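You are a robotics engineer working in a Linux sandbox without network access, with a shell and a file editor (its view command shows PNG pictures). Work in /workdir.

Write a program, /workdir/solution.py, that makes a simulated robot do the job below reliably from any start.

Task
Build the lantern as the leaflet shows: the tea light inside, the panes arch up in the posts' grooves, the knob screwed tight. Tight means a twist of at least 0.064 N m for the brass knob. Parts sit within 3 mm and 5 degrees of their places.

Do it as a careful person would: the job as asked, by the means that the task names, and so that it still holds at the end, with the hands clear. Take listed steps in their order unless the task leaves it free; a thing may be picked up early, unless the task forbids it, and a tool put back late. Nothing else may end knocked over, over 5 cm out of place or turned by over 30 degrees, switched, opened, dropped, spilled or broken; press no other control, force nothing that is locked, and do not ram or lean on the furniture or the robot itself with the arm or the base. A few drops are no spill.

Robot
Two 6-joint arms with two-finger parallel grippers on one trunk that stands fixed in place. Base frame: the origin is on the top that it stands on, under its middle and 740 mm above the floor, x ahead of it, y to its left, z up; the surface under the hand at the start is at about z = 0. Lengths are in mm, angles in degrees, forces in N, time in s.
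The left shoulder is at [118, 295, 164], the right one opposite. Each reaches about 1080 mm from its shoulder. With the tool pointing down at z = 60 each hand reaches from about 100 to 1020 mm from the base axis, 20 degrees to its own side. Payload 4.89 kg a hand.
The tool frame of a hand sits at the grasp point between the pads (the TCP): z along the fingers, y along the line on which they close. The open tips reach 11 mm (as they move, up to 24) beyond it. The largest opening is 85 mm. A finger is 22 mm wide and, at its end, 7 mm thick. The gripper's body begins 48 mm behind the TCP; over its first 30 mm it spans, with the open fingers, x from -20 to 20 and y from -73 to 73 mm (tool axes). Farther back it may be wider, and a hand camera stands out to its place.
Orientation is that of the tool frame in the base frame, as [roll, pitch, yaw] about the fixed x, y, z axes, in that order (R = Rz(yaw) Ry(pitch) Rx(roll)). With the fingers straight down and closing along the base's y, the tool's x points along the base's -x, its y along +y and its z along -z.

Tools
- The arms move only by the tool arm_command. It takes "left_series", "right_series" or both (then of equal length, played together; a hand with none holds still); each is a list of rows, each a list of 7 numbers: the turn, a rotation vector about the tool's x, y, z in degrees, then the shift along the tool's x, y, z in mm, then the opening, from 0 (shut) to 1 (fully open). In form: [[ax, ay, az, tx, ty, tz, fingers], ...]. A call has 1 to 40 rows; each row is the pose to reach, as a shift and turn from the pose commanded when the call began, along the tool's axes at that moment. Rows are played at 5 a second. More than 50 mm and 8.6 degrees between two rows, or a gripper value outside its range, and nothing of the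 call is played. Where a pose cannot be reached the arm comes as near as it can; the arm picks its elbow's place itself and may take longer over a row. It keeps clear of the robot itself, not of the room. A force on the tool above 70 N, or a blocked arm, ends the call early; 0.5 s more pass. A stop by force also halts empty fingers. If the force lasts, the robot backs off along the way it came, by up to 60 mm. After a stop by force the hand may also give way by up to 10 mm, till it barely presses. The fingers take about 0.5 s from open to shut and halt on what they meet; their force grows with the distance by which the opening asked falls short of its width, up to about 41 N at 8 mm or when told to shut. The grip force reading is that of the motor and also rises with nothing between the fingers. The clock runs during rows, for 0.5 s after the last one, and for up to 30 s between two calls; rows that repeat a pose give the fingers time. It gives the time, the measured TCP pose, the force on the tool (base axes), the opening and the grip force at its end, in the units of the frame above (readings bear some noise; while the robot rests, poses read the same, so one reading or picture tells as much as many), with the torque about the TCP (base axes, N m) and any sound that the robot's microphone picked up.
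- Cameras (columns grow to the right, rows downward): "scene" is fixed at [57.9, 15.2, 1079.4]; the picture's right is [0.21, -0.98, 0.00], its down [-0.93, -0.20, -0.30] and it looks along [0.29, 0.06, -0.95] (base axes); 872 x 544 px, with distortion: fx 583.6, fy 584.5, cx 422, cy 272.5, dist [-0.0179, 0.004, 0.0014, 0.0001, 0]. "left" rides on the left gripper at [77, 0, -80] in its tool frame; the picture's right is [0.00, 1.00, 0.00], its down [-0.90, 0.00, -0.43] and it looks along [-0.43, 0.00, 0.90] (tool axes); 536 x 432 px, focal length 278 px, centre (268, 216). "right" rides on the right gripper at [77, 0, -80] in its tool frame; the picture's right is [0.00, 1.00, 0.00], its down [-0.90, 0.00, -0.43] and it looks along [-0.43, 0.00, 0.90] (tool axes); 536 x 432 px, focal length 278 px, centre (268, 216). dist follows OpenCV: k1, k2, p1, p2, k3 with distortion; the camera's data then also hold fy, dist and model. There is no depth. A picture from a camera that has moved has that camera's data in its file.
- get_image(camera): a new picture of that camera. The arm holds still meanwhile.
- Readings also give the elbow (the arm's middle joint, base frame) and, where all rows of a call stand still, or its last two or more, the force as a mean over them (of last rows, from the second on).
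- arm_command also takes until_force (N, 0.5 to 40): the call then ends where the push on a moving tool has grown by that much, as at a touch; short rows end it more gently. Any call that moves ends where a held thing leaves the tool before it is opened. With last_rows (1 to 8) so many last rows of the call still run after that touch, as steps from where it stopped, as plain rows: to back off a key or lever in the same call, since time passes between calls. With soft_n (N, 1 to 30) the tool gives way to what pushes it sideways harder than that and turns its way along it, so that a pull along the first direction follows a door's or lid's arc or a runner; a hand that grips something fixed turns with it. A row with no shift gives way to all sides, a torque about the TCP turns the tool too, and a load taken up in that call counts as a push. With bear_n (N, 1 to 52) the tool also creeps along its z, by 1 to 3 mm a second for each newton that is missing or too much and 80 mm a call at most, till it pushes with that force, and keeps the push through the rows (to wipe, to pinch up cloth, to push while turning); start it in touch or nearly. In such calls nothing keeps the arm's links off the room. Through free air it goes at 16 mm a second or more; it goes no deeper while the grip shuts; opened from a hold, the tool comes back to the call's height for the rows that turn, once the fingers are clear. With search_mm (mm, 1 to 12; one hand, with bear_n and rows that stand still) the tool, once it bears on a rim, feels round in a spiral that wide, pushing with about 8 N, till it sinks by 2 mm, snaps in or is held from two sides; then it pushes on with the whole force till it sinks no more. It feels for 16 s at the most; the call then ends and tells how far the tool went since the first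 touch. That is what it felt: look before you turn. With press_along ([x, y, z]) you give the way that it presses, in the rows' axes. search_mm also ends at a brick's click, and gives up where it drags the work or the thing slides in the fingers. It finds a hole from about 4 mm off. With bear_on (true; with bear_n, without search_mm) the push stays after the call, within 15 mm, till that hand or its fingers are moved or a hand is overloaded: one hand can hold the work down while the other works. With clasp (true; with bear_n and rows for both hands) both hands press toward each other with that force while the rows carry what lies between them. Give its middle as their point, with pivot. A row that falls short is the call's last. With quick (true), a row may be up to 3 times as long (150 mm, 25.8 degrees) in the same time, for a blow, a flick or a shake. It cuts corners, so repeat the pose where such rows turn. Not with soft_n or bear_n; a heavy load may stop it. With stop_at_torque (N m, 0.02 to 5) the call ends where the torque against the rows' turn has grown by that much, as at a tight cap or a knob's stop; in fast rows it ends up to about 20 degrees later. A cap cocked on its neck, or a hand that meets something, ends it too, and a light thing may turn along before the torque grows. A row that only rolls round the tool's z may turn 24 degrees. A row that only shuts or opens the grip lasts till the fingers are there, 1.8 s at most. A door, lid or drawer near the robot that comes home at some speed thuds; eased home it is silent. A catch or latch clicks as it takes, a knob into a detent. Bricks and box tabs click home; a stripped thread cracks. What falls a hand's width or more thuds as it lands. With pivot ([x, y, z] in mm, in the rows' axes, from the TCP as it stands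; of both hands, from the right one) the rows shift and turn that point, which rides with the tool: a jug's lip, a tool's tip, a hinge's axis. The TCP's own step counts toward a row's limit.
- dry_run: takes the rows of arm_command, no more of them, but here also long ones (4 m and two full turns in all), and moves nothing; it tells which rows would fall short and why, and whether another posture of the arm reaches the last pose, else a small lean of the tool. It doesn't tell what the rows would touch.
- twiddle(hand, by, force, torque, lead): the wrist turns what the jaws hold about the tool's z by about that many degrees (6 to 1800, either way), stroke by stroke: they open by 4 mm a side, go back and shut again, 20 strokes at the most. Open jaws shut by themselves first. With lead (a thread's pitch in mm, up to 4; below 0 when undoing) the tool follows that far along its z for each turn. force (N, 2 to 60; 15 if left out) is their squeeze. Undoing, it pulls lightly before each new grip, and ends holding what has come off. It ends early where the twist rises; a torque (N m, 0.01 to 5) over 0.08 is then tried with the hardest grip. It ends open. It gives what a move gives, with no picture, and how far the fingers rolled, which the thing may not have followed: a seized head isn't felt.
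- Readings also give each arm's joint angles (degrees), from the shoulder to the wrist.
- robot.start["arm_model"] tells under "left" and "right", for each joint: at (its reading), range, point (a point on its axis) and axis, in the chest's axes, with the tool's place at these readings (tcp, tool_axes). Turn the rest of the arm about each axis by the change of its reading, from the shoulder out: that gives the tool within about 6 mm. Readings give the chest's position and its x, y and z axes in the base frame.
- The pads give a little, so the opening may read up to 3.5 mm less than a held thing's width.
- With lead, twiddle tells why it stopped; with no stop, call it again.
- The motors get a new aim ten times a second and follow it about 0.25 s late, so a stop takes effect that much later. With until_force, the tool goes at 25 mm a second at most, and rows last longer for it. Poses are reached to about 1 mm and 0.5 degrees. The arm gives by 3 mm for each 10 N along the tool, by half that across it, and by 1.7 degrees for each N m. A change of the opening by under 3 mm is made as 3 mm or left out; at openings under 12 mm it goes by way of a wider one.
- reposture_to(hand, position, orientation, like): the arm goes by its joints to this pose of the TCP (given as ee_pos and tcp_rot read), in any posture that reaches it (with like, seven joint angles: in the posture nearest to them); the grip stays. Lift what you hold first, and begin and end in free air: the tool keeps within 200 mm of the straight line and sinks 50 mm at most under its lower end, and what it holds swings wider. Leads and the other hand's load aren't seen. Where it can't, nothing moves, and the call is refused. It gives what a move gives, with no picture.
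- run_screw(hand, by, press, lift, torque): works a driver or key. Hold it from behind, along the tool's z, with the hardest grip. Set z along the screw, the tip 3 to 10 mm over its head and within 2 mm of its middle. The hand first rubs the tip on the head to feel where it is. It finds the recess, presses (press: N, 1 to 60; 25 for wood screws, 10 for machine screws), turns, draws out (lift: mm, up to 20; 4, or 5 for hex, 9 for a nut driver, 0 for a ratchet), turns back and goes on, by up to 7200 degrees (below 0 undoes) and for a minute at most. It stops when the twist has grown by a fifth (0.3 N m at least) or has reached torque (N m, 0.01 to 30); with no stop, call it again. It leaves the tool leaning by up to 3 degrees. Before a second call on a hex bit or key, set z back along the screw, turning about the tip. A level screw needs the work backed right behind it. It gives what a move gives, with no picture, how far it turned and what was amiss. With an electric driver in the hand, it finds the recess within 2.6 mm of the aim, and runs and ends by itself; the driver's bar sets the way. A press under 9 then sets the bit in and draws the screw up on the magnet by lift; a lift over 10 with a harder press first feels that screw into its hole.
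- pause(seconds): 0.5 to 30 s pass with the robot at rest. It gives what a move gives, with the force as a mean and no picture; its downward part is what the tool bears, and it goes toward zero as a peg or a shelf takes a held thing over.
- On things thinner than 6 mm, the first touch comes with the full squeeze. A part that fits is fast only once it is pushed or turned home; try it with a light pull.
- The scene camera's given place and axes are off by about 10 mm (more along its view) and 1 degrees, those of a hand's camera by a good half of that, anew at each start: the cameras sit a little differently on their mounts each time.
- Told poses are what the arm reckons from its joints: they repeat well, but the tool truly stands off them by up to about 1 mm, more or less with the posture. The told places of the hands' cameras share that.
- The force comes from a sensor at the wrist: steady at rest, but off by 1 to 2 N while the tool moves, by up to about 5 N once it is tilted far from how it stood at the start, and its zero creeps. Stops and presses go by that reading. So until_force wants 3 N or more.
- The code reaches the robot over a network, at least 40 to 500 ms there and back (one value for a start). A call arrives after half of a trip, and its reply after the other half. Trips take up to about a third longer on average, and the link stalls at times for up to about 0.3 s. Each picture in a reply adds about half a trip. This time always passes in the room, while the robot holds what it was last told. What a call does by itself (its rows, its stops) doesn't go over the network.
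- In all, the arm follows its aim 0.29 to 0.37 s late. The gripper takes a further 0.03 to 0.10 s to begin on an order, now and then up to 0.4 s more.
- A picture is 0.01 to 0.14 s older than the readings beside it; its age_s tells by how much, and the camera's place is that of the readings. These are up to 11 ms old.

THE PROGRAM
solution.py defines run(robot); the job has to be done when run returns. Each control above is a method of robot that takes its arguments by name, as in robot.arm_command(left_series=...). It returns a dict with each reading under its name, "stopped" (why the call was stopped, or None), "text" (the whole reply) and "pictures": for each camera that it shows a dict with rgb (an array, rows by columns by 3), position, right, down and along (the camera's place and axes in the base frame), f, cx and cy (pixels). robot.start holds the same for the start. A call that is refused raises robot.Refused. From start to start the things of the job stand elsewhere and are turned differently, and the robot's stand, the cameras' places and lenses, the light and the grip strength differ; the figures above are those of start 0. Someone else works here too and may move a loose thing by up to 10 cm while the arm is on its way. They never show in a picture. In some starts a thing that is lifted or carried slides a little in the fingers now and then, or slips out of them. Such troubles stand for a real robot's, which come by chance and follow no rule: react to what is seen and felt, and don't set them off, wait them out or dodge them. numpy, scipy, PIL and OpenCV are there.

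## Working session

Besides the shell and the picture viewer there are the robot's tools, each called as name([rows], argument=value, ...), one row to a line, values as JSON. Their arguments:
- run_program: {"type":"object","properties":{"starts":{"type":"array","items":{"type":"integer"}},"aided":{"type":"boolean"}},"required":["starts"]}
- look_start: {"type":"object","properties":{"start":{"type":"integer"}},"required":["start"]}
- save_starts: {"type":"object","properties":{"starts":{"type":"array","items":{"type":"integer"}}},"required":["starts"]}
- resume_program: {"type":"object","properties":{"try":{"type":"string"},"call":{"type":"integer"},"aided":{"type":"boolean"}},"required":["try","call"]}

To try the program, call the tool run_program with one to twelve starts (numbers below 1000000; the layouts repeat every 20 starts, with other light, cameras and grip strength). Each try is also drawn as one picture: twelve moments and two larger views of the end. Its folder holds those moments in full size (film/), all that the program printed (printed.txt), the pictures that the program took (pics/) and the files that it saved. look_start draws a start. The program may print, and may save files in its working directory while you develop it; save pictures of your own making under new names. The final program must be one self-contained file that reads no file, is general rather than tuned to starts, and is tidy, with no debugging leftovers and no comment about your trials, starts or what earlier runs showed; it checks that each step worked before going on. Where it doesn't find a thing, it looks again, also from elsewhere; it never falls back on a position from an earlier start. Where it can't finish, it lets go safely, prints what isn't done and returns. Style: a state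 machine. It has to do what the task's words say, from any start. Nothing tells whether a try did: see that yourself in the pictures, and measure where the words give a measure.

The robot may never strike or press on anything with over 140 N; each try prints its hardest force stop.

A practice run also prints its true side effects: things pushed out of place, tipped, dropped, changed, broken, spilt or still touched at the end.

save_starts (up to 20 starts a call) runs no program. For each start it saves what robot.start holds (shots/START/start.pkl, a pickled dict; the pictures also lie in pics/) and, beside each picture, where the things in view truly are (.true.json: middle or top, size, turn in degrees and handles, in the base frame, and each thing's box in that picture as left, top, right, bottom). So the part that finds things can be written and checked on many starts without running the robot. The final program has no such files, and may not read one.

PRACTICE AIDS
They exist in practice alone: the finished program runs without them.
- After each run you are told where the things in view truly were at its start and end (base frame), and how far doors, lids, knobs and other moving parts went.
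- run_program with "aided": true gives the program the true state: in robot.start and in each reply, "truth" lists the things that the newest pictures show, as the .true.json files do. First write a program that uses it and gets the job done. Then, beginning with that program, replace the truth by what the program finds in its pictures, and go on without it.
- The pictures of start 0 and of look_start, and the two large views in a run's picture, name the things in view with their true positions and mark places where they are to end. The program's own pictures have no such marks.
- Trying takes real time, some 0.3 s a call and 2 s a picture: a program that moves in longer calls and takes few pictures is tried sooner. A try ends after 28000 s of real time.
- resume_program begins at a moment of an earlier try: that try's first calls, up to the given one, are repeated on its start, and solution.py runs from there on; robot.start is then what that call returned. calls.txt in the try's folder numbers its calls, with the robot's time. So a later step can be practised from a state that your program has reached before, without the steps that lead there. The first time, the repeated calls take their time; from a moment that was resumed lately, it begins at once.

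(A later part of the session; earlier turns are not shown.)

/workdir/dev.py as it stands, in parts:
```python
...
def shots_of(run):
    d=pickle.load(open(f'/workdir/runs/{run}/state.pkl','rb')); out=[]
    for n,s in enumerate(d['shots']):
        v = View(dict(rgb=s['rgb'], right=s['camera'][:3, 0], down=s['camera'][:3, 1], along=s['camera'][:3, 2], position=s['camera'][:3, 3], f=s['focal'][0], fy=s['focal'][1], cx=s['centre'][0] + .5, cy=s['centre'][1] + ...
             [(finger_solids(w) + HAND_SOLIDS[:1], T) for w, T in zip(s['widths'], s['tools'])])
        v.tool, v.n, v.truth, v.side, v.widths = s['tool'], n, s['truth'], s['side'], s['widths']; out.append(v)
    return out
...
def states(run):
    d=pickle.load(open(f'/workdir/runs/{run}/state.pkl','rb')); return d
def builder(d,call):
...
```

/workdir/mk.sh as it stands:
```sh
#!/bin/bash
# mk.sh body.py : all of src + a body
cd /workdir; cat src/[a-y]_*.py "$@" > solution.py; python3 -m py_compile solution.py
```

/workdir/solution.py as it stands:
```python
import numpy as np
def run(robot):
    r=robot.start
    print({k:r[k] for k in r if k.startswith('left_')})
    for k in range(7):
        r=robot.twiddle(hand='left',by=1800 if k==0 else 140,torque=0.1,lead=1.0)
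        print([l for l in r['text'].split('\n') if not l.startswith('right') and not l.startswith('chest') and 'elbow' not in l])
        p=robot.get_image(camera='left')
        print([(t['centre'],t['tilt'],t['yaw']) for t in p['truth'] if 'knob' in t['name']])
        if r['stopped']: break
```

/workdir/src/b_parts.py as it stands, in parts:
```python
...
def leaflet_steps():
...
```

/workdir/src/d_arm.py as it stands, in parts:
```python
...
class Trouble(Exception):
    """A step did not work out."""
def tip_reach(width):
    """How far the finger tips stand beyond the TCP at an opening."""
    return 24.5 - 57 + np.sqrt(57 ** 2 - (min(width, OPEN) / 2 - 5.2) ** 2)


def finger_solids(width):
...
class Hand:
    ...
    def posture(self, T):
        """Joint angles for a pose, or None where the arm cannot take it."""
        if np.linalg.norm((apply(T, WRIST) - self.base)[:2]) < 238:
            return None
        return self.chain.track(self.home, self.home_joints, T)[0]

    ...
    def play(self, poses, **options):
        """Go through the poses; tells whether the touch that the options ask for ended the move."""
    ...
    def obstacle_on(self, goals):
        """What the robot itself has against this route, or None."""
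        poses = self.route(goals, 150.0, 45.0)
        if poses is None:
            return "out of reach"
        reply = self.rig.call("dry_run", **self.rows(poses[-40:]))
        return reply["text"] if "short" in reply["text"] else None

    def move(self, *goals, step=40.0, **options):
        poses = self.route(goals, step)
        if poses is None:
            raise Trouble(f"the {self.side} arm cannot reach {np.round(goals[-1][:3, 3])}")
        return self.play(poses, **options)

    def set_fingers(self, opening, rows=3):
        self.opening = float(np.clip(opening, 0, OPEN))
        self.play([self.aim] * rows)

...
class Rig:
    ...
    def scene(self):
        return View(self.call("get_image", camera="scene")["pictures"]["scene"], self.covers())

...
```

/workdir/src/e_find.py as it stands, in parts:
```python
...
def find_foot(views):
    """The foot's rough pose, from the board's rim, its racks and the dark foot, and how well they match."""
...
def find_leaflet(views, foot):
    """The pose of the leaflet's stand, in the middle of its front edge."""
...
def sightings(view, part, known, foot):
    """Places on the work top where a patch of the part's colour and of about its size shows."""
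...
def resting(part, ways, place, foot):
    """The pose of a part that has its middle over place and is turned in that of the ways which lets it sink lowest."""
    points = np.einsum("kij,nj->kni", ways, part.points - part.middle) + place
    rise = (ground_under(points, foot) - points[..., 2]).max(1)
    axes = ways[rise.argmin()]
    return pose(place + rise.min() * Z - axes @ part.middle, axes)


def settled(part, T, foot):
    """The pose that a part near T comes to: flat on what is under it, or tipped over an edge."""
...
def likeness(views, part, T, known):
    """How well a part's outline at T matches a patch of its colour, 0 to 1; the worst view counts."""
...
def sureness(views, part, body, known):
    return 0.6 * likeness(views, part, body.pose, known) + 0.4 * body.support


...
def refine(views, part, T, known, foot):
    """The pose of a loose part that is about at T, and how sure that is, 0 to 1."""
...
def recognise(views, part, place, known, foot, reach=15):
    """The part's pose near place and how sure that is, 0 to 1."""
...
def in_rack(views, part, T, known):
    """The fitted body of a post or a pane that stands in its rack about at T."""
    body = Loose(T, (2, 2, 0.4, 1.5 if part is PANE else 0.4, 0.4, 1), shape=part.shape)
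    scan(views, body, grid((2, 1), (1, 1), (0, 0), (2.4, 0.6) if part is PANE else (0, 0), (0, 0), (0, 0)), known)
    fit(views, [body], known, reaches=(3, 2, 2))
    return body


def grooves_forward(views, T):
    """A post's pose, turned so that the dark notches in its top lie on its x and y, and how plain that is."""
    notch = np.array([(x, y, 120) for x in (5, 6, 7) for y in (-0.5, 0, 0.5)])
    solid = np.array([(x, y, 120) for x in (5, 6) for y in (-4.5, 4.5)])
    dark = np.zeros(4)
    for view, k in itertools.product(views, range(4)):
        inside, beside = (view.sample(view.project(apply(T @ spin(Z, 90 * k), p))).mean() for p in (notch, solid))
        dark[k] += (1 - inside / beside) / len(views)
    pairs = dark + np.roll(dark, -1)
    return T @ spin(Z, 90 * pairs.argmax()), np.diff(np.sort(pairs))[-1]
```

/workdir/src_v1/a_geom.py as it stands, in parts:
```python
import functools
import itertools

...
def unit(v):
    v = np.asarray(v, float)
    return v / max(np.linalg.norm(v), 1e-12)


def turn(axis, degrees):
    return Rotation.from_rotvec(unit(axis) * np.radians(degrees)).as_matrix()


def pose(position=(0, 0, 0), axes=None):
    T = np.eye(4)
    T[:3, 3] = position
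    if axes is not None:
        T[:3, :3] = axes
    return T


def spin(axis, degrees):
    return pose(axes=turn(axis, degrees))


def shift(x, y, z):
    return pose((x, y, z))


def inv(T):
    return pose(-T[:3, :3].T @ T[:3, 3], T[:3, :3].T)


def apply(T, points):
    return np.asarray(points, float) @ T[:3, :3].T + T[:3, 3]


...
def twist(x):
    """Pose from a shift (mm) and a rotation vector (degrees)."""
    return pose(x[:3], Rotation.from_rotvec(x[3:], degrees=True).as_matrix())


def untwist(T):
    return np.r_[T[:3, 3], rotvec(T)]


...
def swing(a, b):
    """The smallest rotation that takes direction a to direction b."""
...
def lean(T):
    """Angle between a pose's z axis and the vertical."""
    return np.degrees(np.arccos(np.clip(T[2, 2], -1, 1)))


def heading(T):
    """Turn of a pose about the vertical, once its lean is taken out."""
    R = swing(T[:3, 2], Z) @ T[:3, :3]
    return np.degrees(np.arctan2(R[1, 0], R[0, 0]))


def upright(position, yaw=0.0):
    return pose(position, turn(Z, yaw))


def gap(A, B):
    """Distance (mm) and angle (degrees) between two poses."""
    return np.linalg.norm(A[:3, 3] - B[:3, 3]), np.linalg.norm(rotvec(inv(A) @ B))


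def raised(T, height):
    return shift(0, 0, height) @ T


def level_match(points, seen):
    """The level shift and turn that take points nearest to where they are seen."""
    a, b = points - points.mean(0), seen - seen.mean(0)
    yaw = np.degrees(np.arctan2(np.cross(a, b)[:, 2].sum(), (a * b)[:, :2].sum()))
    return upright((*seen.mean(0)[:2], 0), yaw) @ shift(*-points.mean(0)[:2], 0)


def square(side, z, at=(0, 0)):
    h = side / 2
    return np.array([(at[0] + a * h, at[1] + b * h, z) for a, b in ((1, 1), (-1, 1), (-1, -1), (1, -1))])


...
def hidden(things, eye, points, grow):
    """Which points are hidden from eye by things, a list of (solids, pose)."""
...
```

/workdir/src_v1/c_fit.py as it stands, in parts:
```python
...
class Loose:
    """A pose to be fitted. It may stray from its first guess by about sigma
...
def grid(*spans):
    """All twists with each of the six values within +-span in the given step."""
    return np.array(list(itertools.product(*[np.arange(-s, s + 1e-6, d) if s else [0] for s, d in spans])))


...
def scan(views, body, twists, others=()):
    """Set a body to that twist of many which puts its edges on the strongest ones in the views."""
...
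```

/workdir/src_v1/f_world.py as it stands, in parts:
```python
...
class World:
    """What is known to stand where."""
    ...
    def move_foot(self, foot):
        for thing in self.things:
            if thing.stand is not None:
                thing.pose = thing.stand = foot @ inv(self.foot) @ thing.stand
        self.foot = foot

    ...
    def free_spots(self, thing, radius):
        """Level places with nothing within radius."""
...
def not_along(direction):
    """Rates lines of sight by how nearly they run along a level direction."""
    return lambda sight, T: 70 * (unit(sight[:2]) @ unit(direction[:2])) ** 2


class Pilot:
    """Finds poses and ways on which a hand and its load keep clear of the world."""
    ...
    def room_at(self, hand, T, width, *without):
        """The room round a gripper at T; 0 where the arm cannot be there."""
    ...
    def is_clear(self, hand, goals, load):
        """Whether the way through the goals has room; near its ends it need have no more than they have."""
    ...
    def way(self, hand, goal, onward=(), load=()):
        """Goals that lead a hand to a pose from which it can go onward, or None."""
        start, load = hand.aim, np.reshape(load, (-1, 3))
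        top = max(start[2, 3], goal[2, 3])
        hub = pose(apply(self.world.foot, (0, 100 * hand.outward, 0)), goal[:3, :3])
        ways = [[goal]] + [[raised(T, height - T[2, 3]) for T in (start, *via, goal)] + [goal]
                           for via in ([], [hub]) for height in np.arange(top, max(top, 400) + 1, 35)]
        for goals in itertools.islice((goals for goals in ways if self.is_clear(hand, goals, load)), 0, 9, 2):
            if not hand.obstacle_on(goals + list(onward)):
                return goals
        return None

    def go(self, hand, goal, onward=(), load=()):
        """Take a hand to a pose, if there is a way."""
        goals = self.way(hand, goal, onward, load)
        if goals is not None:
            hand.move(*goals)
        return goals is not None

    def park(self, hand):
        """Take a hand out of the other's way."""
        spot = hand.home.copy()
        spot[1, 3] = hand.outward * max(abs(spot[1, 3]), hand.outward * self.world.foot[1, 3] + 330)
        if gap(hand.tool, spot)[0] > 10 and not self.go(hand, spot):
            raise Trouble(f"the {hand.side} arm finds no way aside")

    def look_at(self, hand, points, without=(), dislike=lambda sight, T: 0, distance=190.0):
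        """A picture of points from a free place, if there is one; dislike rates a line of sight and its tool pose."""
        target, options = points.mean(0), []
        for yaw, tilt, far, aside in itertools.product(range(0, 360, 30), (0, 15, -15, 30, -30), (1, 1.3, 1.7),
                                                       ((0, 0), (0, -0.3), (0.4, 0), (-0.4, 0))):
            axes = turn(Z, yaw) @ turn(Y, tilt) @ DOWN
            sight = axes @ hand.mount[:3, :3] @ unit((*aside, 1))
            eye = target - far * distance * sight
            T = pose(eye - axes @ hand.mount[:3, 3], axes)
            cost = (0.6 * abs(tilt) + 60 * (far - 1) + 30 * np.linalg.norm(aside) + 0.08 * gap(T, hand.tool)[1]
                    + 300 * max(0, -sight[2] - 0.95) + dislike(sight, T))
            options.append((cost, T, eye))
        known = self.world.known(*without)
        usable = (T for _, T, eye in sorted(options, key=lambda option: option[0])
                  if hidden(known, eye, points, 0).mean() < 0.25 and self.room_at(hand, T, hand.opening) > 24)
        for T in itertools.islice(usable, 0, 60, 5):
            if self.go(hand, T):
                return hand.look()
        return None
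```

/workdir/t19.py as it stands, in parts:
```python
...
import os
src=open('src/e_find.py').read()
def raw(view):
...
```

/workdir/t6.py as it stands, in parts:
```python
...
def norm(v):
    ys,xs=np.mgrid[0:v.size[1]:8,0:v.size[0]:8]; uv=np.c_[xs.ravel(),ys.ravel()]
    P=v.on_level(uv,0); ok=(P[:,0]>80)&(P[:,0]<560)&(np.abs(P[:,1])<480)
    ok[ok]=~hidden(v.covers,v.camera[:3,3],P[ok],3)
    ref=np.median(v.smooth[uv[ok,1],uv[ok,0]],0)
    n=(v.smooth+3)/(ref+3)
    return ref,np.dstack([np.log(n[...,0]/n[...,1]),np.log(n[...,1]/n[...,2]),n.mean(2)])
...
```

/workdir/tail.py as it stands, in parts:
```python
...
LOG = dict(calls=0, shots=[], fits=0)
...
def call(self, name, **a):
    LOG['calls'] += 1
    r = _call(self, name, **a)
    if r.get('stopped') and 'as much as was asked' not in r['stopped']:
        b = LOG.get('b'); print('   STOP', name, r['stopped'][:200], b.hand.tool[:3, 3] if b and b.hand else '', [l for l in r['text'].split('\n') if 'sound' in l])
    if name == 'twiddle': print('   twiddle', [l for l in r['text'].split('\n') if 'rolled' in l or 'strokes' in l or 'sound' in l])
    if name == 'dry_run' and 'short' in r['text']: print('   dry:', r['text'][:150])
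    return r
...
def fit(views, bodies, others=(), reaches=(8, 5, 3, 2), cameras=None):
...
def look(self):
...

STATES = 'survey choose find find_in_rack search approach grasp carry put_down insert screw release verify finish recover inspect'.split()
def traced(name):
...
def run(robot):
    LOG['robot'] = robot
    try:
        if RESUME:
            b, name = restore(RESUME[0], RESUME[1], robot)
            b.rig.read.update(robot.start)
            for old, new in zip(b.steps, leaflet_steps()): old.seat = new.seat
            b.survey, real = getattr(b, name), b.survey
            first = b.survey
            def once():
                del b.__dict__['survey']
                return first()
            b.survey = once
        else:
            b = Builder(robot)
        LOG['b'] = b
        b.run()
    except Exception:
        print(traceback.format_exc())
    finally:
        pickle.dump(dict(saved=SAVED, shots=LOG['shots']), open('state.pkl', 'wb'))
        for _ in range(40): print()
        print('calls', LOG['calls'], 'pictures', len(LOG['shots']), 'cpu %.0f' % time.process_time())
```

View /workdir/v/a.png

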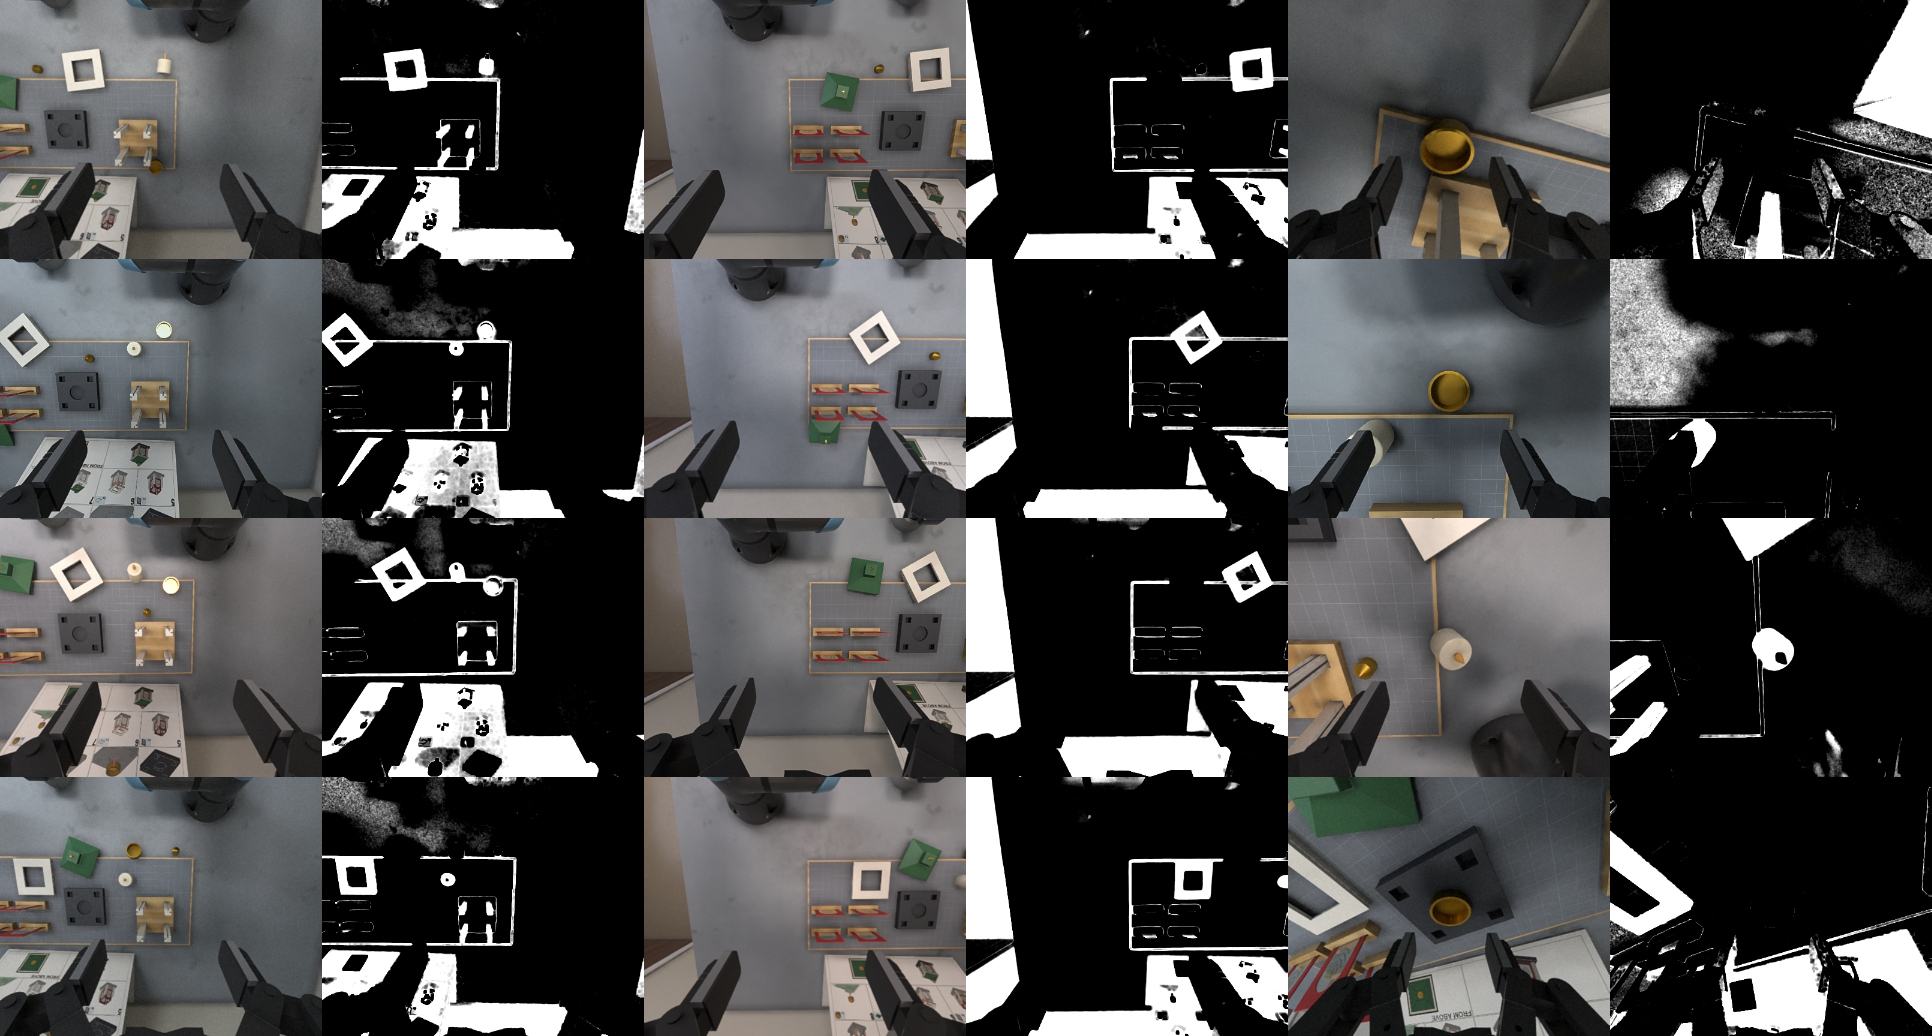

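```bash
cd /workdir && python3 - <<'EOF'
def sub(path, old, new):
    s=open(path).read(); assert s.count(old)==1, (path, old[:60], s.count(old)); open(path,'w').write(s.replace(old,new))
sub('src/a_geom.py','import functools\n','import contextlib\nimport functools\n')
sub('src/e_find.py','''    return 0.6 * likeness(views, part, body.pose, known) + 0.4 * body.support
''','''    """How well colour and edges speak for a fitted body, 0 to 1; many good edges make up for a dull colour."""
    like = likeness(views, part, body.pose, known)
    return max(0.6 * like + 0.4 * body.support, min(body.support - 0.13, like + 0.35) * (body.seen > 120))
''')
sub('src/f_world.py','''    def park(self, hand):
        """Take a hand out of the other's way."""
        spot = hand.home.copy()
        spot[1, 3] = hand.outward * max(abs(spot[1, 3]), hand.outward * self.world.foot[1, 3] + 330)
        if gap(hand.tool, spot)[0] > 10 and not self.go(hand, spot):
            raise Trouble(f"the {hand.side} arm finds no way aside")

    def look_at(self, hand, points, without=(), dislike=lambda sight, T: 0, distance=190.0):
        """A picture of points from a free place, if there is one; dislike rates a line of sight and its tool pose."""
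''','''    def park(self, hand, busy=0.0):
        """Take a hand away from the foot and from the y at which the other one is busy."""
        edge = max(hand.outward * self.world.foot[1, 3] + 50, hand.outward * busy)
        for margin in (280, 220, 160):
            spot = hand.home.copy()
            spot[1, 3] = hand.outward * max(abs(spot[1, 3]), edge + margin)
            if gap(hand.tool, spot)[0] < 10 or self.go(hand, spot):
                return
        raise Trouble(f"the {hand.side} arm finds no way aside")

    def face(self, hand, points, without=(), dislike=lambda sight, T: 0, distance=190.0):
        """Set a hand's camera on points, if there is a free place; dislike rates a line of sight and its tool pose."""
''')
sub('src/f_world.py','''        for T in itertools.islice(usable, 0, 60, 5):
            if self.go(hand, T):
                return hand.look()
        return None''','''        return any(self.go(hand, T) for T in itertools.islice(usable, 0, 60, 5))''')
sub('src/f_world.py','''        for goals in itertools.islice((goals for goals in ways if self.is_clear(hand, goals, load)), 0, 9, 2):
            if not hand.obstacle_on(goals + list(onward)):
                return goals
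        return None
''','''        for goals in itertools.islice((goals for goals in ways if self.is_clear(hand, goals, load)), 0, 9, 2):
            obstacle = hand.obstacle_on(goals + list(onward))
            if not obstacle:
                return goals
            if "no clear posture reaches the last" in obstacle:
                break
        return None
''')
EOF
cat > src/g_build.py <<'EOF'

# ------------------------------------------------------------------ the job

SURE = 0.6
SPARE_OPENING = 18.0
TWIST, PITCH = 0.1, 1.0
ATTEMPTS = 16


def grip_pose(part, yaw, flip, tilt, back):
    """The tool in the frame of a part that it holds."""
    return (spin(Z, yaw) @ shift(0, part.grip_y, part.grip_z) @ spin(Z, flip) @ spin(Y, tilt)
            @ pose(axes=DOWN) @ shift(0, 0, part.grip_depth - back - tip_reach(part.width)))


def grips(part):
    """Ways of holding a part, each with its tilt to the part's axis and how far it is drawn back."""
    yaws = np.arange(0, 360, 360 / part.turns if part.turns else 15)
    tilts = [0, 8, 16, 24, 32] + [45, 55, 70, 90] * part.topples
    return [(abs(tilt), back, grip_pose(part, yaw, flip, tilt, back))
            for yaw in yaws for flip in ((0, 180) if part.grip_y else (0,))
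            for tilt in {*tilts, *(-t for t in tilts)} for back in np.arange(0, min(abs(tilt) / 4, part.grip_depth + 3) + 1, 2.5)]


def straight_way(seat, entry):
    """A part's poses on the way into its seat, closely spaced where it may touch."""
    heights = np.r_[entry + np.arange(2, -3, -1.0), np.arange(entry - 3, 3, -4.0), np.arange(2, -8, -1.0)]
    return [raised(seat, height) for height in heights]


def corner_first_way(seat, entry, side):
    """A pane's poses into its grooves: one corner enters and eases its post aside,
    the other follows, and a slight sway lets both edges drop into the grooves."""
    def at(x, y, depth, tilt):
        return seat @ shift(side * x, y, entry - depth) @ spin(Y, side * tilt) @ shift(-side * 36, 0, 0)
    marks = np.array([(34.3, 0, -3, 4), (34.3, 0, 2.7, 4), (37, 0, 3, 4), (37, 0, 3.5, 0), (36, 0, 8, 0),
                      (36, 1.2, 9, 0), (36, -1.2, 11, 0), (36, 0, 12, 0)])
    steps = [np.linspace(a, b, n + 1)[:-1] for a, b, n in zip(marks, marks[1:], (6, 2, 5, 2, 3, 6, 3))]
    return [at(*mark) for mark in np.vstack(steps)] + straight_way(seat, entry - 10)[5:]


def probe_offsets(part):
    """Rounds of small level shifts, in the tool's axes, with which a part is offered to its seat."""
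    if part is PANE:
        return [[(0, 0), (0, r), (0, -r)] for r in (0.5, 0.9, 0.5, 1.3)]
    return [[(0, 0), *(turn(Z, a + k * 360 / n)[:2, 0] * r for k in range(n))]
            for r, n, a in ((0.6, 4, 0), (0.8, 4, 45), (1.3, 8, 0))]


class Builder:
    """The state machine: each state is a method that returns the next one."""

    def __init__(self, robot):
        self.rig = Rig(robot)
        self.mishaps = (Trouble, robot.Refused)
        self.steps = leaflet_steps()
        self.world = self.pilot = None
        self.step = self.thing = self.hand = None
        self.grip = None                  # the tool's pose in the part's frame, as taken or as it has slid
        self.hold = None                  # the held part's pose in the tool's frame, as last seen
        self.watched = False              # whether the other hand's camera is set on the seat
        self.views = []                   # the pictures in which the part was found
        self.missed = []                  # tool poses at which a grasp has failed
        self.attempts = 0

    def run(self):
        state = self.survey
        while state:
            try:
                state = state()
            except self.mishaps as trouble:
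                print("trouble:", trouble)
                state = self.recover
            self.attempts += state in (self.find, self.recover)
            if self.attempts > ATTEMPTS and state not in (self.finish, None):
                state = self.give_up

    # ---- getting to know the place

    def survey(self):
        for hand in self.rig.hands:
            hand.move(raised(hand.aim, max(0, 380 - hand.aim[2, 3])), hand.home)
        views = [hand.look() for hand in self.rig.hands] + [self.rig.scene()]
        foot, match = find_foot(views)
        if match < 0.45:
            raise Trouble("the lantern's foot is not in sight")
        self.world = World(foot, find_leaflet(views[:2], foot))
        self.pilot = Pilot(self.world)
        for hand in self.rig.hands:
            self.take_over(hand)
            self.calibrate(hand)
        for hand, view in zip(self.rig.hands, views):
            view.camera = hand.bias @ view.tool @ hand.mount
        for thing in self.world.things:
            if thing.pose is None:
                thing.pose = self.spot(thing, views[:2])
        return self.choose

    def take_over(self, hand, busy=0.0):
        """Make a hand the working one, about at this y, and take the other out of its way."""
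        self.hand, self.watched = hand, False
        self.pilot.park(self.rig.other(hand), busy)

    def calibrate(self, hand):
        """Find how the hand's camera sits, from pictures of the foot, and the foot with it."""
        world = self.world
        top = world.foot[:3, 3]
        poses = [pose(top + place, turn(Z, yaw) @ DOWN) for place, yaw in
                 (((-20, 0, 270), 0), ((0, 0, 130), -100), ((0, 70, 170), 0), ((0, -70, 170), 0), ((0, 0, 130), 100))]
        for axes, distance in ((turn(Y, 25) @ DOWN, 250), (turn(X, -25 * hand.outward) @ DOWN, 270)):
            poses.append(pose(top - axes @ apply(hand.mount, distance * Z), axes))
        views, wobbles = [], []
        for T in poses:
            if self.pilot.go(hand, T):
                view = hand.look()
                seen = Loose(world.foot, (4, 4, 4, 0.5, 0.5, 1), shape=FOOT)
                scan([view], seen, grid((26, 2), (26, 2), (20, 4), (0, 0), (0, 0), (2, 2)))
                wobbles.append(Loose(np.eye(4), (0.3, 0.3, 0.3, 0.05, 0.05, 0.05)))
                wobbles[-1].x = untwist(inv(view.camera) @ world.foot @ inv(seen.pose) @ view.camera)
                views.append(view)
        foot = Loose(world.foot, (8, 8, 1, 0, 0, 2), shape=FOOT)
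        mount = Loose(np.eye(4), (6, 6, 9, 0.6, 0.6, 0.5))
        fit(views, [foot], reaches=(5, 8, 5, 3, 2, 2), cameras=[[mount, wobble] for wobble in wobbles])
        if len(views) < 4 or foot.support < 0.5:
            raise Trouble(f"the {hand.side} camera does not show the foot well")
        hand.mount = hand.mount @ mount.pose
        if hand is self.rig.hands[0]:
            world.move_foot(upright((*foot.pose[:2, 3], FOOT_TOP), heading(foot.pose)))
        correction = world.foot @ inv(foot.pose)
        hand.bias, hand.aim = correction @ hand.bias, correction @ hand.aim

    # ---- finding the next part

    def choose(self):
        self.attempts, self.missed = 0, []
        self.step = next((step for step in self.steps if step.thing is None), None)
        if self.step is None:
            return self.finish
        built = [step.thing for step in self.steps]
        self.thing = next(t for t in self.world.things if t.part is self.step.part and t not in built)
        return self.find

    def spot(self, thing, views):
        """The likeliest pose of a loose thing in any of the views, or None."""
        known, foot, part = self.world.known(thing), self.world.foot, thing.part
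        last = [] if thing.pose is None else [apply(thing.pose, part.middle)]
        found = [recognise([view], part, place, known, foot)
                 for view in views for place in sightings(view, part, known, foot)[:3] + last]
        T, sure = max(found, key=lambda f: f[1], default=(None, 0.0))
        return T if sure > SURE else None

    def look_near(self, points, without, **options):
        """A picture of points by the nearer hand, or else by the other."""
        y = points[:, 1].mean()
        for hand in sorted(self.rig.hands, key=lambda hand: -hand.outward * y):
            self.take_over(hand, y)
            hand.opening = OPEN
            if self.pilot.face(hand, points, without, **options):
                return hand.look()
        raise Trouble(f"no hand can look for the {self.thing.part.name}")

    def find(self):
        thing, part = self.thing, self.thing.part
        if thing.stand is not None:
            return self.find_in_rack
        if thing.pose is None:
            return self.search
        first = self.look_near(apply(thing.pose, part.points[::12]), [thing])
        self.views = [first]
        thing.pose = self.spot(thing, self.views)
        if thing.pose is None:
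            return self.search
        if self.pilot.face(self.hand, apply(thing.pose, part.points[::12]), [thing],
                           not_along(thing.pose[:3, 3] - first.camera[:3, 3])):
            self.views.append(self.hand.look())
            T, sure = recognise(self.views, part, apply(thing.pose, part.middle), self.world.known(thing), self.world.foot, 6)
            if sure < SURE:
                raise Trouble(f"the {part.name} is not where it was")
            thing.pose = T
        return self.approach

    def find_in_rack(self):
        thing, part = self.thing, self.thing.part
        points = apply(thing.stand, part.points[::12])
        options = {"dislike": not_along(thing.stand[:3, 0])} if part is PANE else {}
        self.views = [self.look_near(points[points[:, 2] > 40], [thing], **options)]
        body = in_rack(self.views, part, thing.stand, self.world.known(thing))
        if body.support < 0.55:
            thing.stand = None
            return self.find
        T = grooves_forward(self.views, body.pose) if part is POST else body.pose
        thing.pose = upright(T[:3, 3], heading(T))
        return self.approach

    def search(self):
        thing = self.thing
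        for hand in self.rig.hands:
            hand.opening = OPEN
            self.pilot.go(hand, hand.home)
        thing.pose = self.spot(thing, [hand.look() for hand in self.rig.hands])
        for place in ((-120, 230), (60, 230), (0, 0), (-160, 0), (-120, -230), (60, -230)):
            if thing.pose is None:
                view = self.look_near(apply(self.world.foot, square(120, 0, place)), self.world.things, distance=280)
                thing.pose = self.spot(thing, [view])
        if thing.pose is None:
            raise Trouble(f"the {thing.part.name} is not in sight")
        return self.find

    # ---- taking hold

    def seats(self, hand, hold):
        """Turns about its seat with which the part, held so, can be seated, the best first."""
        part, options = self.step.part, []
        if 180 - lean(hold) > (3 if part is KNOB else 20):
            return []
        for yaw in [0] if part is POST else np.arange(0, 360, 360 / part.turns if part.turns else 30):
            T = self.world.foot @ self.step.seat @ spin(Z, yaw) @ inv(hold)
            room = self.pilot.room_at(hand, T, part.width + 12, self.thing)
            if room > 1.5:
                options.append((abs(hand.posture(T)[-1]) / 10 - min(room, 10), yaw))
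        return [yaw for _, yaw in sorted(options)]

    def rests(self, hand, hold, standing):
        """Poses in which the part, held so, can be put down, standing or lying, and taken again to more avail."""
        part = self.thing.part
        handy = apply(self.world.foot, (-40, 110 * hand.outward, 0))
        spots = sorted(self.world.free_spots(self.thing, (part.radius if standing else part.size / 2) * 1.3 + 22),
                       key=lambda place: np.linalg.norm(place - handy))
        for place, yaw in itertools.product(spots[:16:3], range(0, 360, 45)):
            axes = turn(Z, yaw) if standing else turn(Z, yaw) @ swing(hold[2, :3], -Z)
            T = resting(part, axes[None], place, self.world.foot)
            T = T if standing else settled(part, T, self.world.foot)
            again = [g for tilt, _, g in grips(part) if tilt == (0 if standing else 45) and lean(T @ g) > 130]
            if (self.pilot.room_at(hand, T @ inv(hold), part.width + SPARE_OPENING, self.thing) > 1.5
                    and any(self.pilot.room_at(hand, T @ g, part.width + SPARE_OPENING, self.thing) > 2 for g in again[:10])):
                yield T

    def usable_grips(self, hand):
        """The best few (cost, hand, grip) with which a hand can take the part and get on with it."""
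        thing, part = self.thing, self.thing.part
        opening, lying = part.width + SPARE_OPENING, lean(thing.pose) > 55
        options = []
        for tilt, back, grip in grips(part):
            T = thing.pose @ grip
            if lean(T) > 120 and abs(T[2, 1]) < (0.14 if lying else 0.5):
                failures = sum(gap(T, other)[0] < 12 and gap(T, other)[1] < 20 for other in self.missed)
                options.append((tilt + 2 * back + 0.5 * (180 - lean(T)) + 0.03 * gap(T, hand.aim)[1] + 40 * failures, tilt, grip))
        usable, outlets = [], {}
        for cost, tilt, grip in sorted(options, key=lambda option: option[0]):
            if len(usable) > 5 and cost > min(c for c, _, _ in usable):
                break
            T = thing.pose @ grip
            room = self.pilot.room_at(hand, T, opening, thing)
            if room < 2 or self.pilot.room_at(hand, T @ shift(0, 0, -25), opening) < 2:
                continue
            cost += 3 * max(0, 8 - room) + 15 * (hand is not self.hand)
            if self.seats(hand, inv(grip)):
                usable.append((cost, hand, grip))
            elif part is not PANE:
                way = round(inv(grip)[0, 2], 2), tilt
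                if way not in outlets:
                    stands = tilt < 60 and next(self.rests(hand, inv(grip), True), None) is not None
                    outlets[way] = 30 if stands else 90 if lying else None
                if outlets[way]:
                    usable.append((cost + outlets[way], hand, grip))
        return sorted(usable, key=lambda option: option[0])[:8]

    def approach(self):
        thing, part = self.thing, self.thing.part
        options = self.usable_grips(self.hand)
        if not options or options[0][0] > 15:
            options += self.usable_grips(self.rig.other(self.hand))
        for _, hand, grip in sorted(options, key=lambda option: option[0]):
            T = thing.pose @ grip
            self.take_over(hand, T[1, 3])
            hand.opening = part.width + SPARE_OPENING
            back = tip_reach(hand.opening) + 18 - apply(inv(grip), part.shape.corners)[:, 2].min()
            if self.pilot.go(hand, T @ shift(0, 0, -min(back, 70)), [T]):
                self.grip = grip
                return self.grasp
            self.missed.append(T)
        raise Trouble(f"no way to take hold of the {part.name}")

    def grasp(self):
        thing, part, hand = self.thing, self.thing.part, self.hand
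        known = self.world.known(thing)
        self.views.append(hand.look())
        if thing.stand is not None:
            T = in_rack(self.views, part, thing.pose, known).pose
            thing.pose = upright(T[:3, 3], heading(T))
        else:
            T, sure = refine(self.views, part, thing.pose, known, self.world.foot)
            if sure < SURE:
                raise Trouble(f"the {part.name} is not where it was")
            thing.pose = T if part.turns else pose(T[:3, 3], swing(thing.pose[:3, 2], T[:3, 2]) @ thing.pose[:3, :3])
        T = thing.pose @ self.grip
        self.missed.append(T)
        if hand.move(T @ shift(0, 0, 5 - gap(hand.aim, T)[0]), T, step=4, until_force=6):
            raise Trouble(f"the fingers met something on the way to the {part.name}")
        hand.set_fingers(0)
        if not self.is_holding():
            raise Trouble(f"the fingers missed the {part.name}")
        self.missed.pop()
        self.hold, thing.pose = inv(self.grip), None
        hand.move(raised(T, 25), step=5)
        return self.carry

    def is_holding(self):
        width = self.thing.part.width
        return max(width - 4, 0.8) < self.hand.width < width + 2.5

    def check_hold(self, views):
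        """See how the part sits in the fingers; it may have slid and turned between the pads."""
        part, tool, known = self.thing.part, views[0].tool, self.world.known()
        if not self.is_holding():
            raise Trouble(f"the {part.name} has left the fingers")
        depth, gain = (1.0, 0.06) if len(views) > 1 else (0.25, 0.15)
        bodies = [Loose(tool @ inv(self.grip), sigma, tool @ shift(0, 0, 12), part.shape)
                  for sigma in ((1, 0.3, depth, 0.1, 0.7, 0.1), (8, 0.3, 8, 0.1, 8, 0.1))]
        scan(views, bodies[1], grid((8, 1), (0, 0), (12, 1), (0, 0), (12, 1), (0, 0)), known)
        for body in bodies:
            fit(views, [body], known, reaches=(3, 2, 2))
        still, slid = bodies
        if slid.support > max(still.support + gain, 0.65):
            still, self.grip = slid, inv(slid.pose) @ tool
        self.hold = inv(tool) @ still.pose

    # ---- seating

    def carry(self):
        hand, part = self.hand, self.thing.part
        for yaw in self.seats(hand, self.hold):
            seat = self.world.foot @ self.step.seat @ spin(Z, yaw)
            over = raised(seat, part.entry + 25) @ inv(self.hold)
            if self.pilot.go(hand, over, [seat @ inv(self.hold)], apply(self.hold, part.points)):
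                self.hold, self.grip = self.hold @ spin(Z, -yaw), spin(Z, yaw) @ self.grip
                return self.insert
        return self.put_down

    def put_down(self):
        hand, thing, part = self.hand, self.thing, self.thing.part
        rests = itertools.chain(self.rests(hand, self.hold, True), self.rests(hand, self.hold, False))
        for T in itertools.islice(rests, 12):
            if self.pilot.go(hand, raised(T, 25) @ inv(self.hold), [T @ inv(self.hold)], apply(self.hold, part.points)):
                break
        else:
            raise Trouble(f"no place to put the {part.name} down")
        self.check_hold([hand.look()])
        hand.move(raised(T, 8) @ inv(self.hold), step=8)
        hand.move(raised(T, -8) @ inv(self.hold), step=1, until_force=3)
        thing.stand = None
        self.let_go(SPARE_OPENING)
        return self.find

    def let_go(self, spare):
        hand, part = self.hand, self.thing.part
        self.thing.pose, self.hold = hand.tool @ self.hold, None
        hand.set_fingers(part.width + spare)
        hand.move(hand.aim @ shift(0, 0, -55), step=10)

    def watch(self):
        """Set the other hand's camera on the held part and its seat, from the side."""
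        hand, other, part = self.hand, self.rig.other(self.hand), self.thing.part
        tool, foot = hand.tool, self.world.foot
        points = apply(tool @ self.hold, part.points[::12])
        own_sight = unit(points.mean(0) - apply(tool, hand.mount[:3, 3]))
        gripper = [(finger_solids(part.width) + HAND_SOLIDS, tool)]

        def dislike(sight, T):
            slant = 200 * (1 - abs(sight @ tool[:3, 1])) if part is PANE else 120 * (sight @ own_sight) ** 2
            return (slant + 100 * hidden(gripper, apply(T, other.mount[:3, 3]), points, 0).mean()
                    + 200 * max(0, sight[1] * other.outward + 0.3) + 5 * max(0, 190 - np.linalg.norm((T - foot)[:2, 3])))

        other.opening = OPEN
        self.watched = self.pilot.face(other, points - 15 * Z, self.world.things, dislike, distance=300)

    def look_at_seat(self):
        return [self.hand.look()] + ([self.rig.other(self.hand).look()] if self.watched else [])

    def seat_in(self, views):
        """Where the step's seat is, by pictures of the foot and of the parts that carry it; later views are trued to the first."""
        world, step = self.world, self.step
        load = [] if self.hold is None else [(self.thing.part.shape.solids, views[0].tool @ self.hold)]
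        foot = Loose(world.foot, (1, 1, 0.7, 0.1, 0.1, 0.2), shape=FOOT)
        wobbles = [Loose(np.eye(4), (1, 1, 1, 0.15, 0.15, 0.15)) for _ in views[1:]]
        fit(views, [foot], world.known()[1:] + load, (4, 3, 2, 2), [[]] + [[wobble] for wobble in wobbles])
        for view, wobble in zip(views[1:], wobbles):
            view.camera = view.camera @ wobble.pose
        if not step.carriers:
            return foot.pose @ step.seat
        things = [carrier.thing for carrier in step.carriers]
        bodies = [Loose(foot.pose @ carrier.seat, (0.7, 0.7, 0.4, 0.4, 0.4, 0.8), shape=carrier.part.shape)
                  for carrier in step.carriers]
        fit(views, bodies, world.known(*things) + load, reaches=(4, 3, 2, 2))
        top = square(16, things[0].part.hull[0].high[2])
        planned, seen = (np.vstack([apply(T, top) for T in poses])
                         for poses in zip(*[(body.guess, body.pose) for body in bodies]))
        return level_match(planned, seen) @ foot.pose @ step.seat

    def align(self):
        """Look at the held part and at its seat, which is returned."""
        views = self.look_at_seat()
        seat = self.seat_in(views)
        self.check_hold(views)
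        return seat

    def insert(self):
        hand, part = self.hand, self.thing.part
        self.watch()
        hand.move(raised(self.align(), part.entry + 7) @ inv(self.hold), step=8)
        for k, offsets in enumerate(probe_offsets(part)):
            seat = self.align()
            for offset in offsets:
                aim = pose((seat @ inv(self.hold))[:3, :3] @ (*offset, 0)) @ seat
                way = corner_first_way(aim, part.entry, (-1) ** k) if part is PANE else straight_way(aim, part.entry)
                hand.move(raised(way[0], 2) @ inv(self.hold), step=4)
                hand.play([T @ inv(self.hold) for T in way], until_force=4)
                above = (hand.tool @ self.hold - seat)[2, 3]
                print("insert", part.name, np.array(offset), "above", round(above, 2), hand.force)
                if part is KNOB:
                    return self.screw
                if above < min(4.5, part.entry - 3.5):
                    return self.release
                hand.move(raised(hand.aim, part.entry + 7 - above), step=5)
        raise Trouble(f"the {part.name} does not go in")

    def screw(self):
        """Turn the knob in short spells, each from a fresh grip just above the roof, till it twice holds the twist."""
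        hand, tight = self.hand, 0
        seat = self.world.foot @ self.step.seat
        spot = pose((*(hand.tool @ self.hold)[:2, 3], seat[2, 3] + 3.7 + tip_reach(KNOB.width)), turn(Z, heading(hand.tool @ pose(axes=DOWN))) @ DOWN)
        self.thing.pose, self.hold = seat, None
        self.take_over(hand)
        for _ in range(16):
            stopped = self.rig.call("twiddle", hand=hand.side, by=450, torque=TWIST, lead=PITCH)["stopped"] or ""
            hand.aim, hand.opening = hand.tool, KNOB.width + 10
            hand.set_fingers(hand.opening, rows=2)
            tight = tight + 1 if "rose to the torque" in stopped else 0
            if tight == 2:
                hand.move(hand.aim @ shift(0, 0, -55), step=10)
                return self.verify
            if "shut on nothing" in stopped:
                break
            hand.move(spot, step=5)
        raise Trouble("the knob does not get tight")

    def release(self):
        self.let_go(12)
        return self.verify

    def verify(self):
        thing, part = self.thing, self.thing.part
        thing.pose = None
        views = self.look_at_seat()
        body = Loose(self.seat_in(views), (1.5, 1.5, 2, 1, 1, 1.5), shape=part.shape)
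        fit(views, [body], self.world.known(), reaches=(5, 3, 2, 2))
        print("seated", part.name, body.x, round(body.support, 2), body.seen)
        thing.pose, thing.stand, self.step.thing = self.world.foot @ self.step.seat, None, thing
        return self.choose

    # ---- trouble, and the end

    def recover(self):
        hand, thing = self.hand, self.thing
        if thing is None:
            return self.survey
        hand.aim = hand.tool
        if self.hold is not None and self.is_holding():
            hand.move(raised(hand.aim, 25), step=5)
            self.take_over(hand)
            return self.carry
        if self.hold is not None:
            thing.pose = settled(thing.part, hand.tool @ self.hold, self.world.foot)
            self.hold = None
        hand.set_fingers(max(hand.width, thing.part.width + SPARE_OPENING))
        if hand.tool[2, 3] < 280:
            hand.move(hand.aim @ shift(0, 0, -30), step=10)
        return self.find

    def give_up(self):
        with contextlib.suppress(*self.mishaps):
            if self.hold is not None and self.is_holding():
                self.put_down()
        return self.finish

    def finish(self):
        for hand in self.rig.hands if self.pilot else ():
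            with contextlib.suppress(*self.mishaps):
                self.pilot.park(hand)
        left = [step.part.name for step in self.steps if step.thing is None]
        print("not done: " + ", ".join(left) if left else "the lantern is built")


def run(robot):
    Builder(robot).run()
EOF
python3 - <<'EOF'
def sub(path, old, new):
    s=open(path).read(); assert s.count(old)==1, (path, old[:60], s.count(old)); open(path,'w').write(s.replace(old,new))
sub('/workdir/src/e_find.py','''lie on its x and y, and how plain that is."""''','''lie on its x and y."""''')
sub('/workdir/src/e_find.py','''    pairs = dark + np.roll(dark, -1)
    return T @ spin(Z, 90 * pairs.argmax()), np.diff(np.sort(pairs))[-1]''','''    return T @ spin(Z, 90 * (dark + np.roll(dark, -1)).argmax())''')
sub('/workdir/tail.py',"release verify finish recover inspect'","release verify finish recover inspect give_up scout hand_over take_in'")
sub('/workdir/tail.py',"for _ in range(40): print()","for _ in range(70): print()")
sub('/workdir/tail.py',"    LOG['calls'] += 1\n","    LOG['calls'] += 1\n    if self.read['time'] > 2600 or LOG['calls'] > 2500 or time.process_time() > 2400: raise RuntimeError('dev limit')\n")
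s=open('/workdir/tail.py').read().replace("finger_solids(w) + HAND_SOLIDS[:1], T)","finger_solids(w) + ([] if np.allclose(T, s['tool']) else HAND_SOLIDS), T)"); open('/workdir/tail.py','w').write(s)
s=open('/workdir/dev.py').read().replace("finger_solids(w) + HAND_SOLIDS[:1], T)","finger_solids(w) + ([] if np.allclose(T, s['tool']) else HAND_SOLIDS), T)"); open('/workdir/dev.py','w').write(s)
EOF
cat > t20.py <<'EOF'
from dev import *
d=states('013_start12')
for call,(name,_,n) in sorted(d['saved'].items()):
    if name not in ('insert','approach'): continue
    b=builder(d,call); b.missed=[]; b.watched=False
    for h in b.rig.hands:
        h.move=(lambda h:(lambda *g,**o: setattr(h,'aim',g[-1])))(h)
    t=time.time()
    if name=='insert':
        b.watch(); o=b.rig.other(b.hand); P=apply(b.hand.tool@b.hold,b.thing.part.middle); eye=apply(o.aim,o.mount[:3,3]); s=unit(P-eye)
        print(call,b.thing.part.name,b.hand.side,b.watched,'tool',o.aim[:3,3]-b.world.foot[:3,3],'lean %.0f'%lean(o.aim),'sight',s,'in tool',s@b.hand.tool[:3,:3],'d %.0f t %.1f'%(np.linalg.norm(P-eye),time.time()-t))
    else:
        r=b.approach(); print('   approach',b.thing.part.name,b.hand.side,'t %.1f'%(time.time()-t))
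EOF
python3 t20.py
```

```text
   approach candle holder right t 6.2
83 candle holder left True tool [ 101.57 -186.18  204.3 ] lean 150 sight [-0.43  0.72 -0.54] in tool [0.56 0.42 0.72] d 380 t 0.4
   approach tea light left t 4.0
114 tea light left True tool [190.65 -48.62 255.16] lean 165 sight [-0.65  0.33 -0.69] in tool [ 0.91 -0.04  0.42] d 380 t 0.4
   approach post left t 0.2
135 post left True tool [  68.36 -192.24  238.37] lean 150 sight [ 0.05  0.87 -0.49] in tool [ 0.05 -0.87  0.49] d 380 t 0.3
   approach post left t 0.2
168 post left True tool [  49.59 -183.72  240.27] lean 150 sight [-0.49  0.71 -0.5 ] in tool [0.5  0.71 0.5 ] d 380 t 0.3
   approach post left t 0.1
202 post left True tool [-157.1  -124.98  219.22] lean 165 sight [ 0.38  0.63 -0.68] in tool [ 0.38 -0.62  0.68] d 288 t 0.4
   approach post left t 0.2
222 post left True tool [ 105.24 -162.47  203.63] lean 150 sight [-0.44  0.73 -0.53] in tool [ 0.73 -0.44  0.52] d 291 t 0.3
   approach pane right t 0.3
246 pane right True tool [ 31.69 210.2  295.3 ] lean 150 sight [ 0.07 -0.87 -0.49] in tool [-0.07 -0.87  0.48] d 290 t 0.3
   approach pane right t 0.2
275 pane right True tool [-170.85  112.46  294.75] lean 150 sight [ 0.79 -0.37 -0.49] in tool [ 0.37 -0.79  0.49] d 289 t 0.3
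   approach pane right t 0.2
303 pane right True tool [ 29.1  208.02 342.79] lean 150 sight [ 0.06 -0.87 -0.5 ] in tool [-0.06 -0.87  0.5 ] d 381 t 0.3
   approach pane right t 0.2
331 pane right True tool [203.66  58.4  294.77] lean 150 sight [-0.72 -0.5  -0.49] in tool [0.5  0.72 0.49] d 291 t 0.3
   approach frame left t 0.4
363 frame left True tool [188.3  -45.92 332.49] lean 165 sight [-0.65  0.33 -0.68] in tool [0.74 0.34 0.58] d 376 t 0.4
   approach roof right t 1.2
388 roof right True tool [  2.4  222.97 328.76] lean 150 sight [ 0.01 -0.85 -0.53] in tool [ 0.91 -0.01  0.41] d 378 t 0.4
   approach knob left t 1.1
413 knob left True tool [ 102.3  -185.5   367.55] lean 150 sight [-0.43  0.72 -0.54] in tool [0.83 0.21 0.53] d 380 t 0.4
```

```bash
cd /workdir && ./mk.sh tail.py && df -h /workdir | tail -1
```

```text
/dev/vda        252G  3.6G   78G   5% /
```

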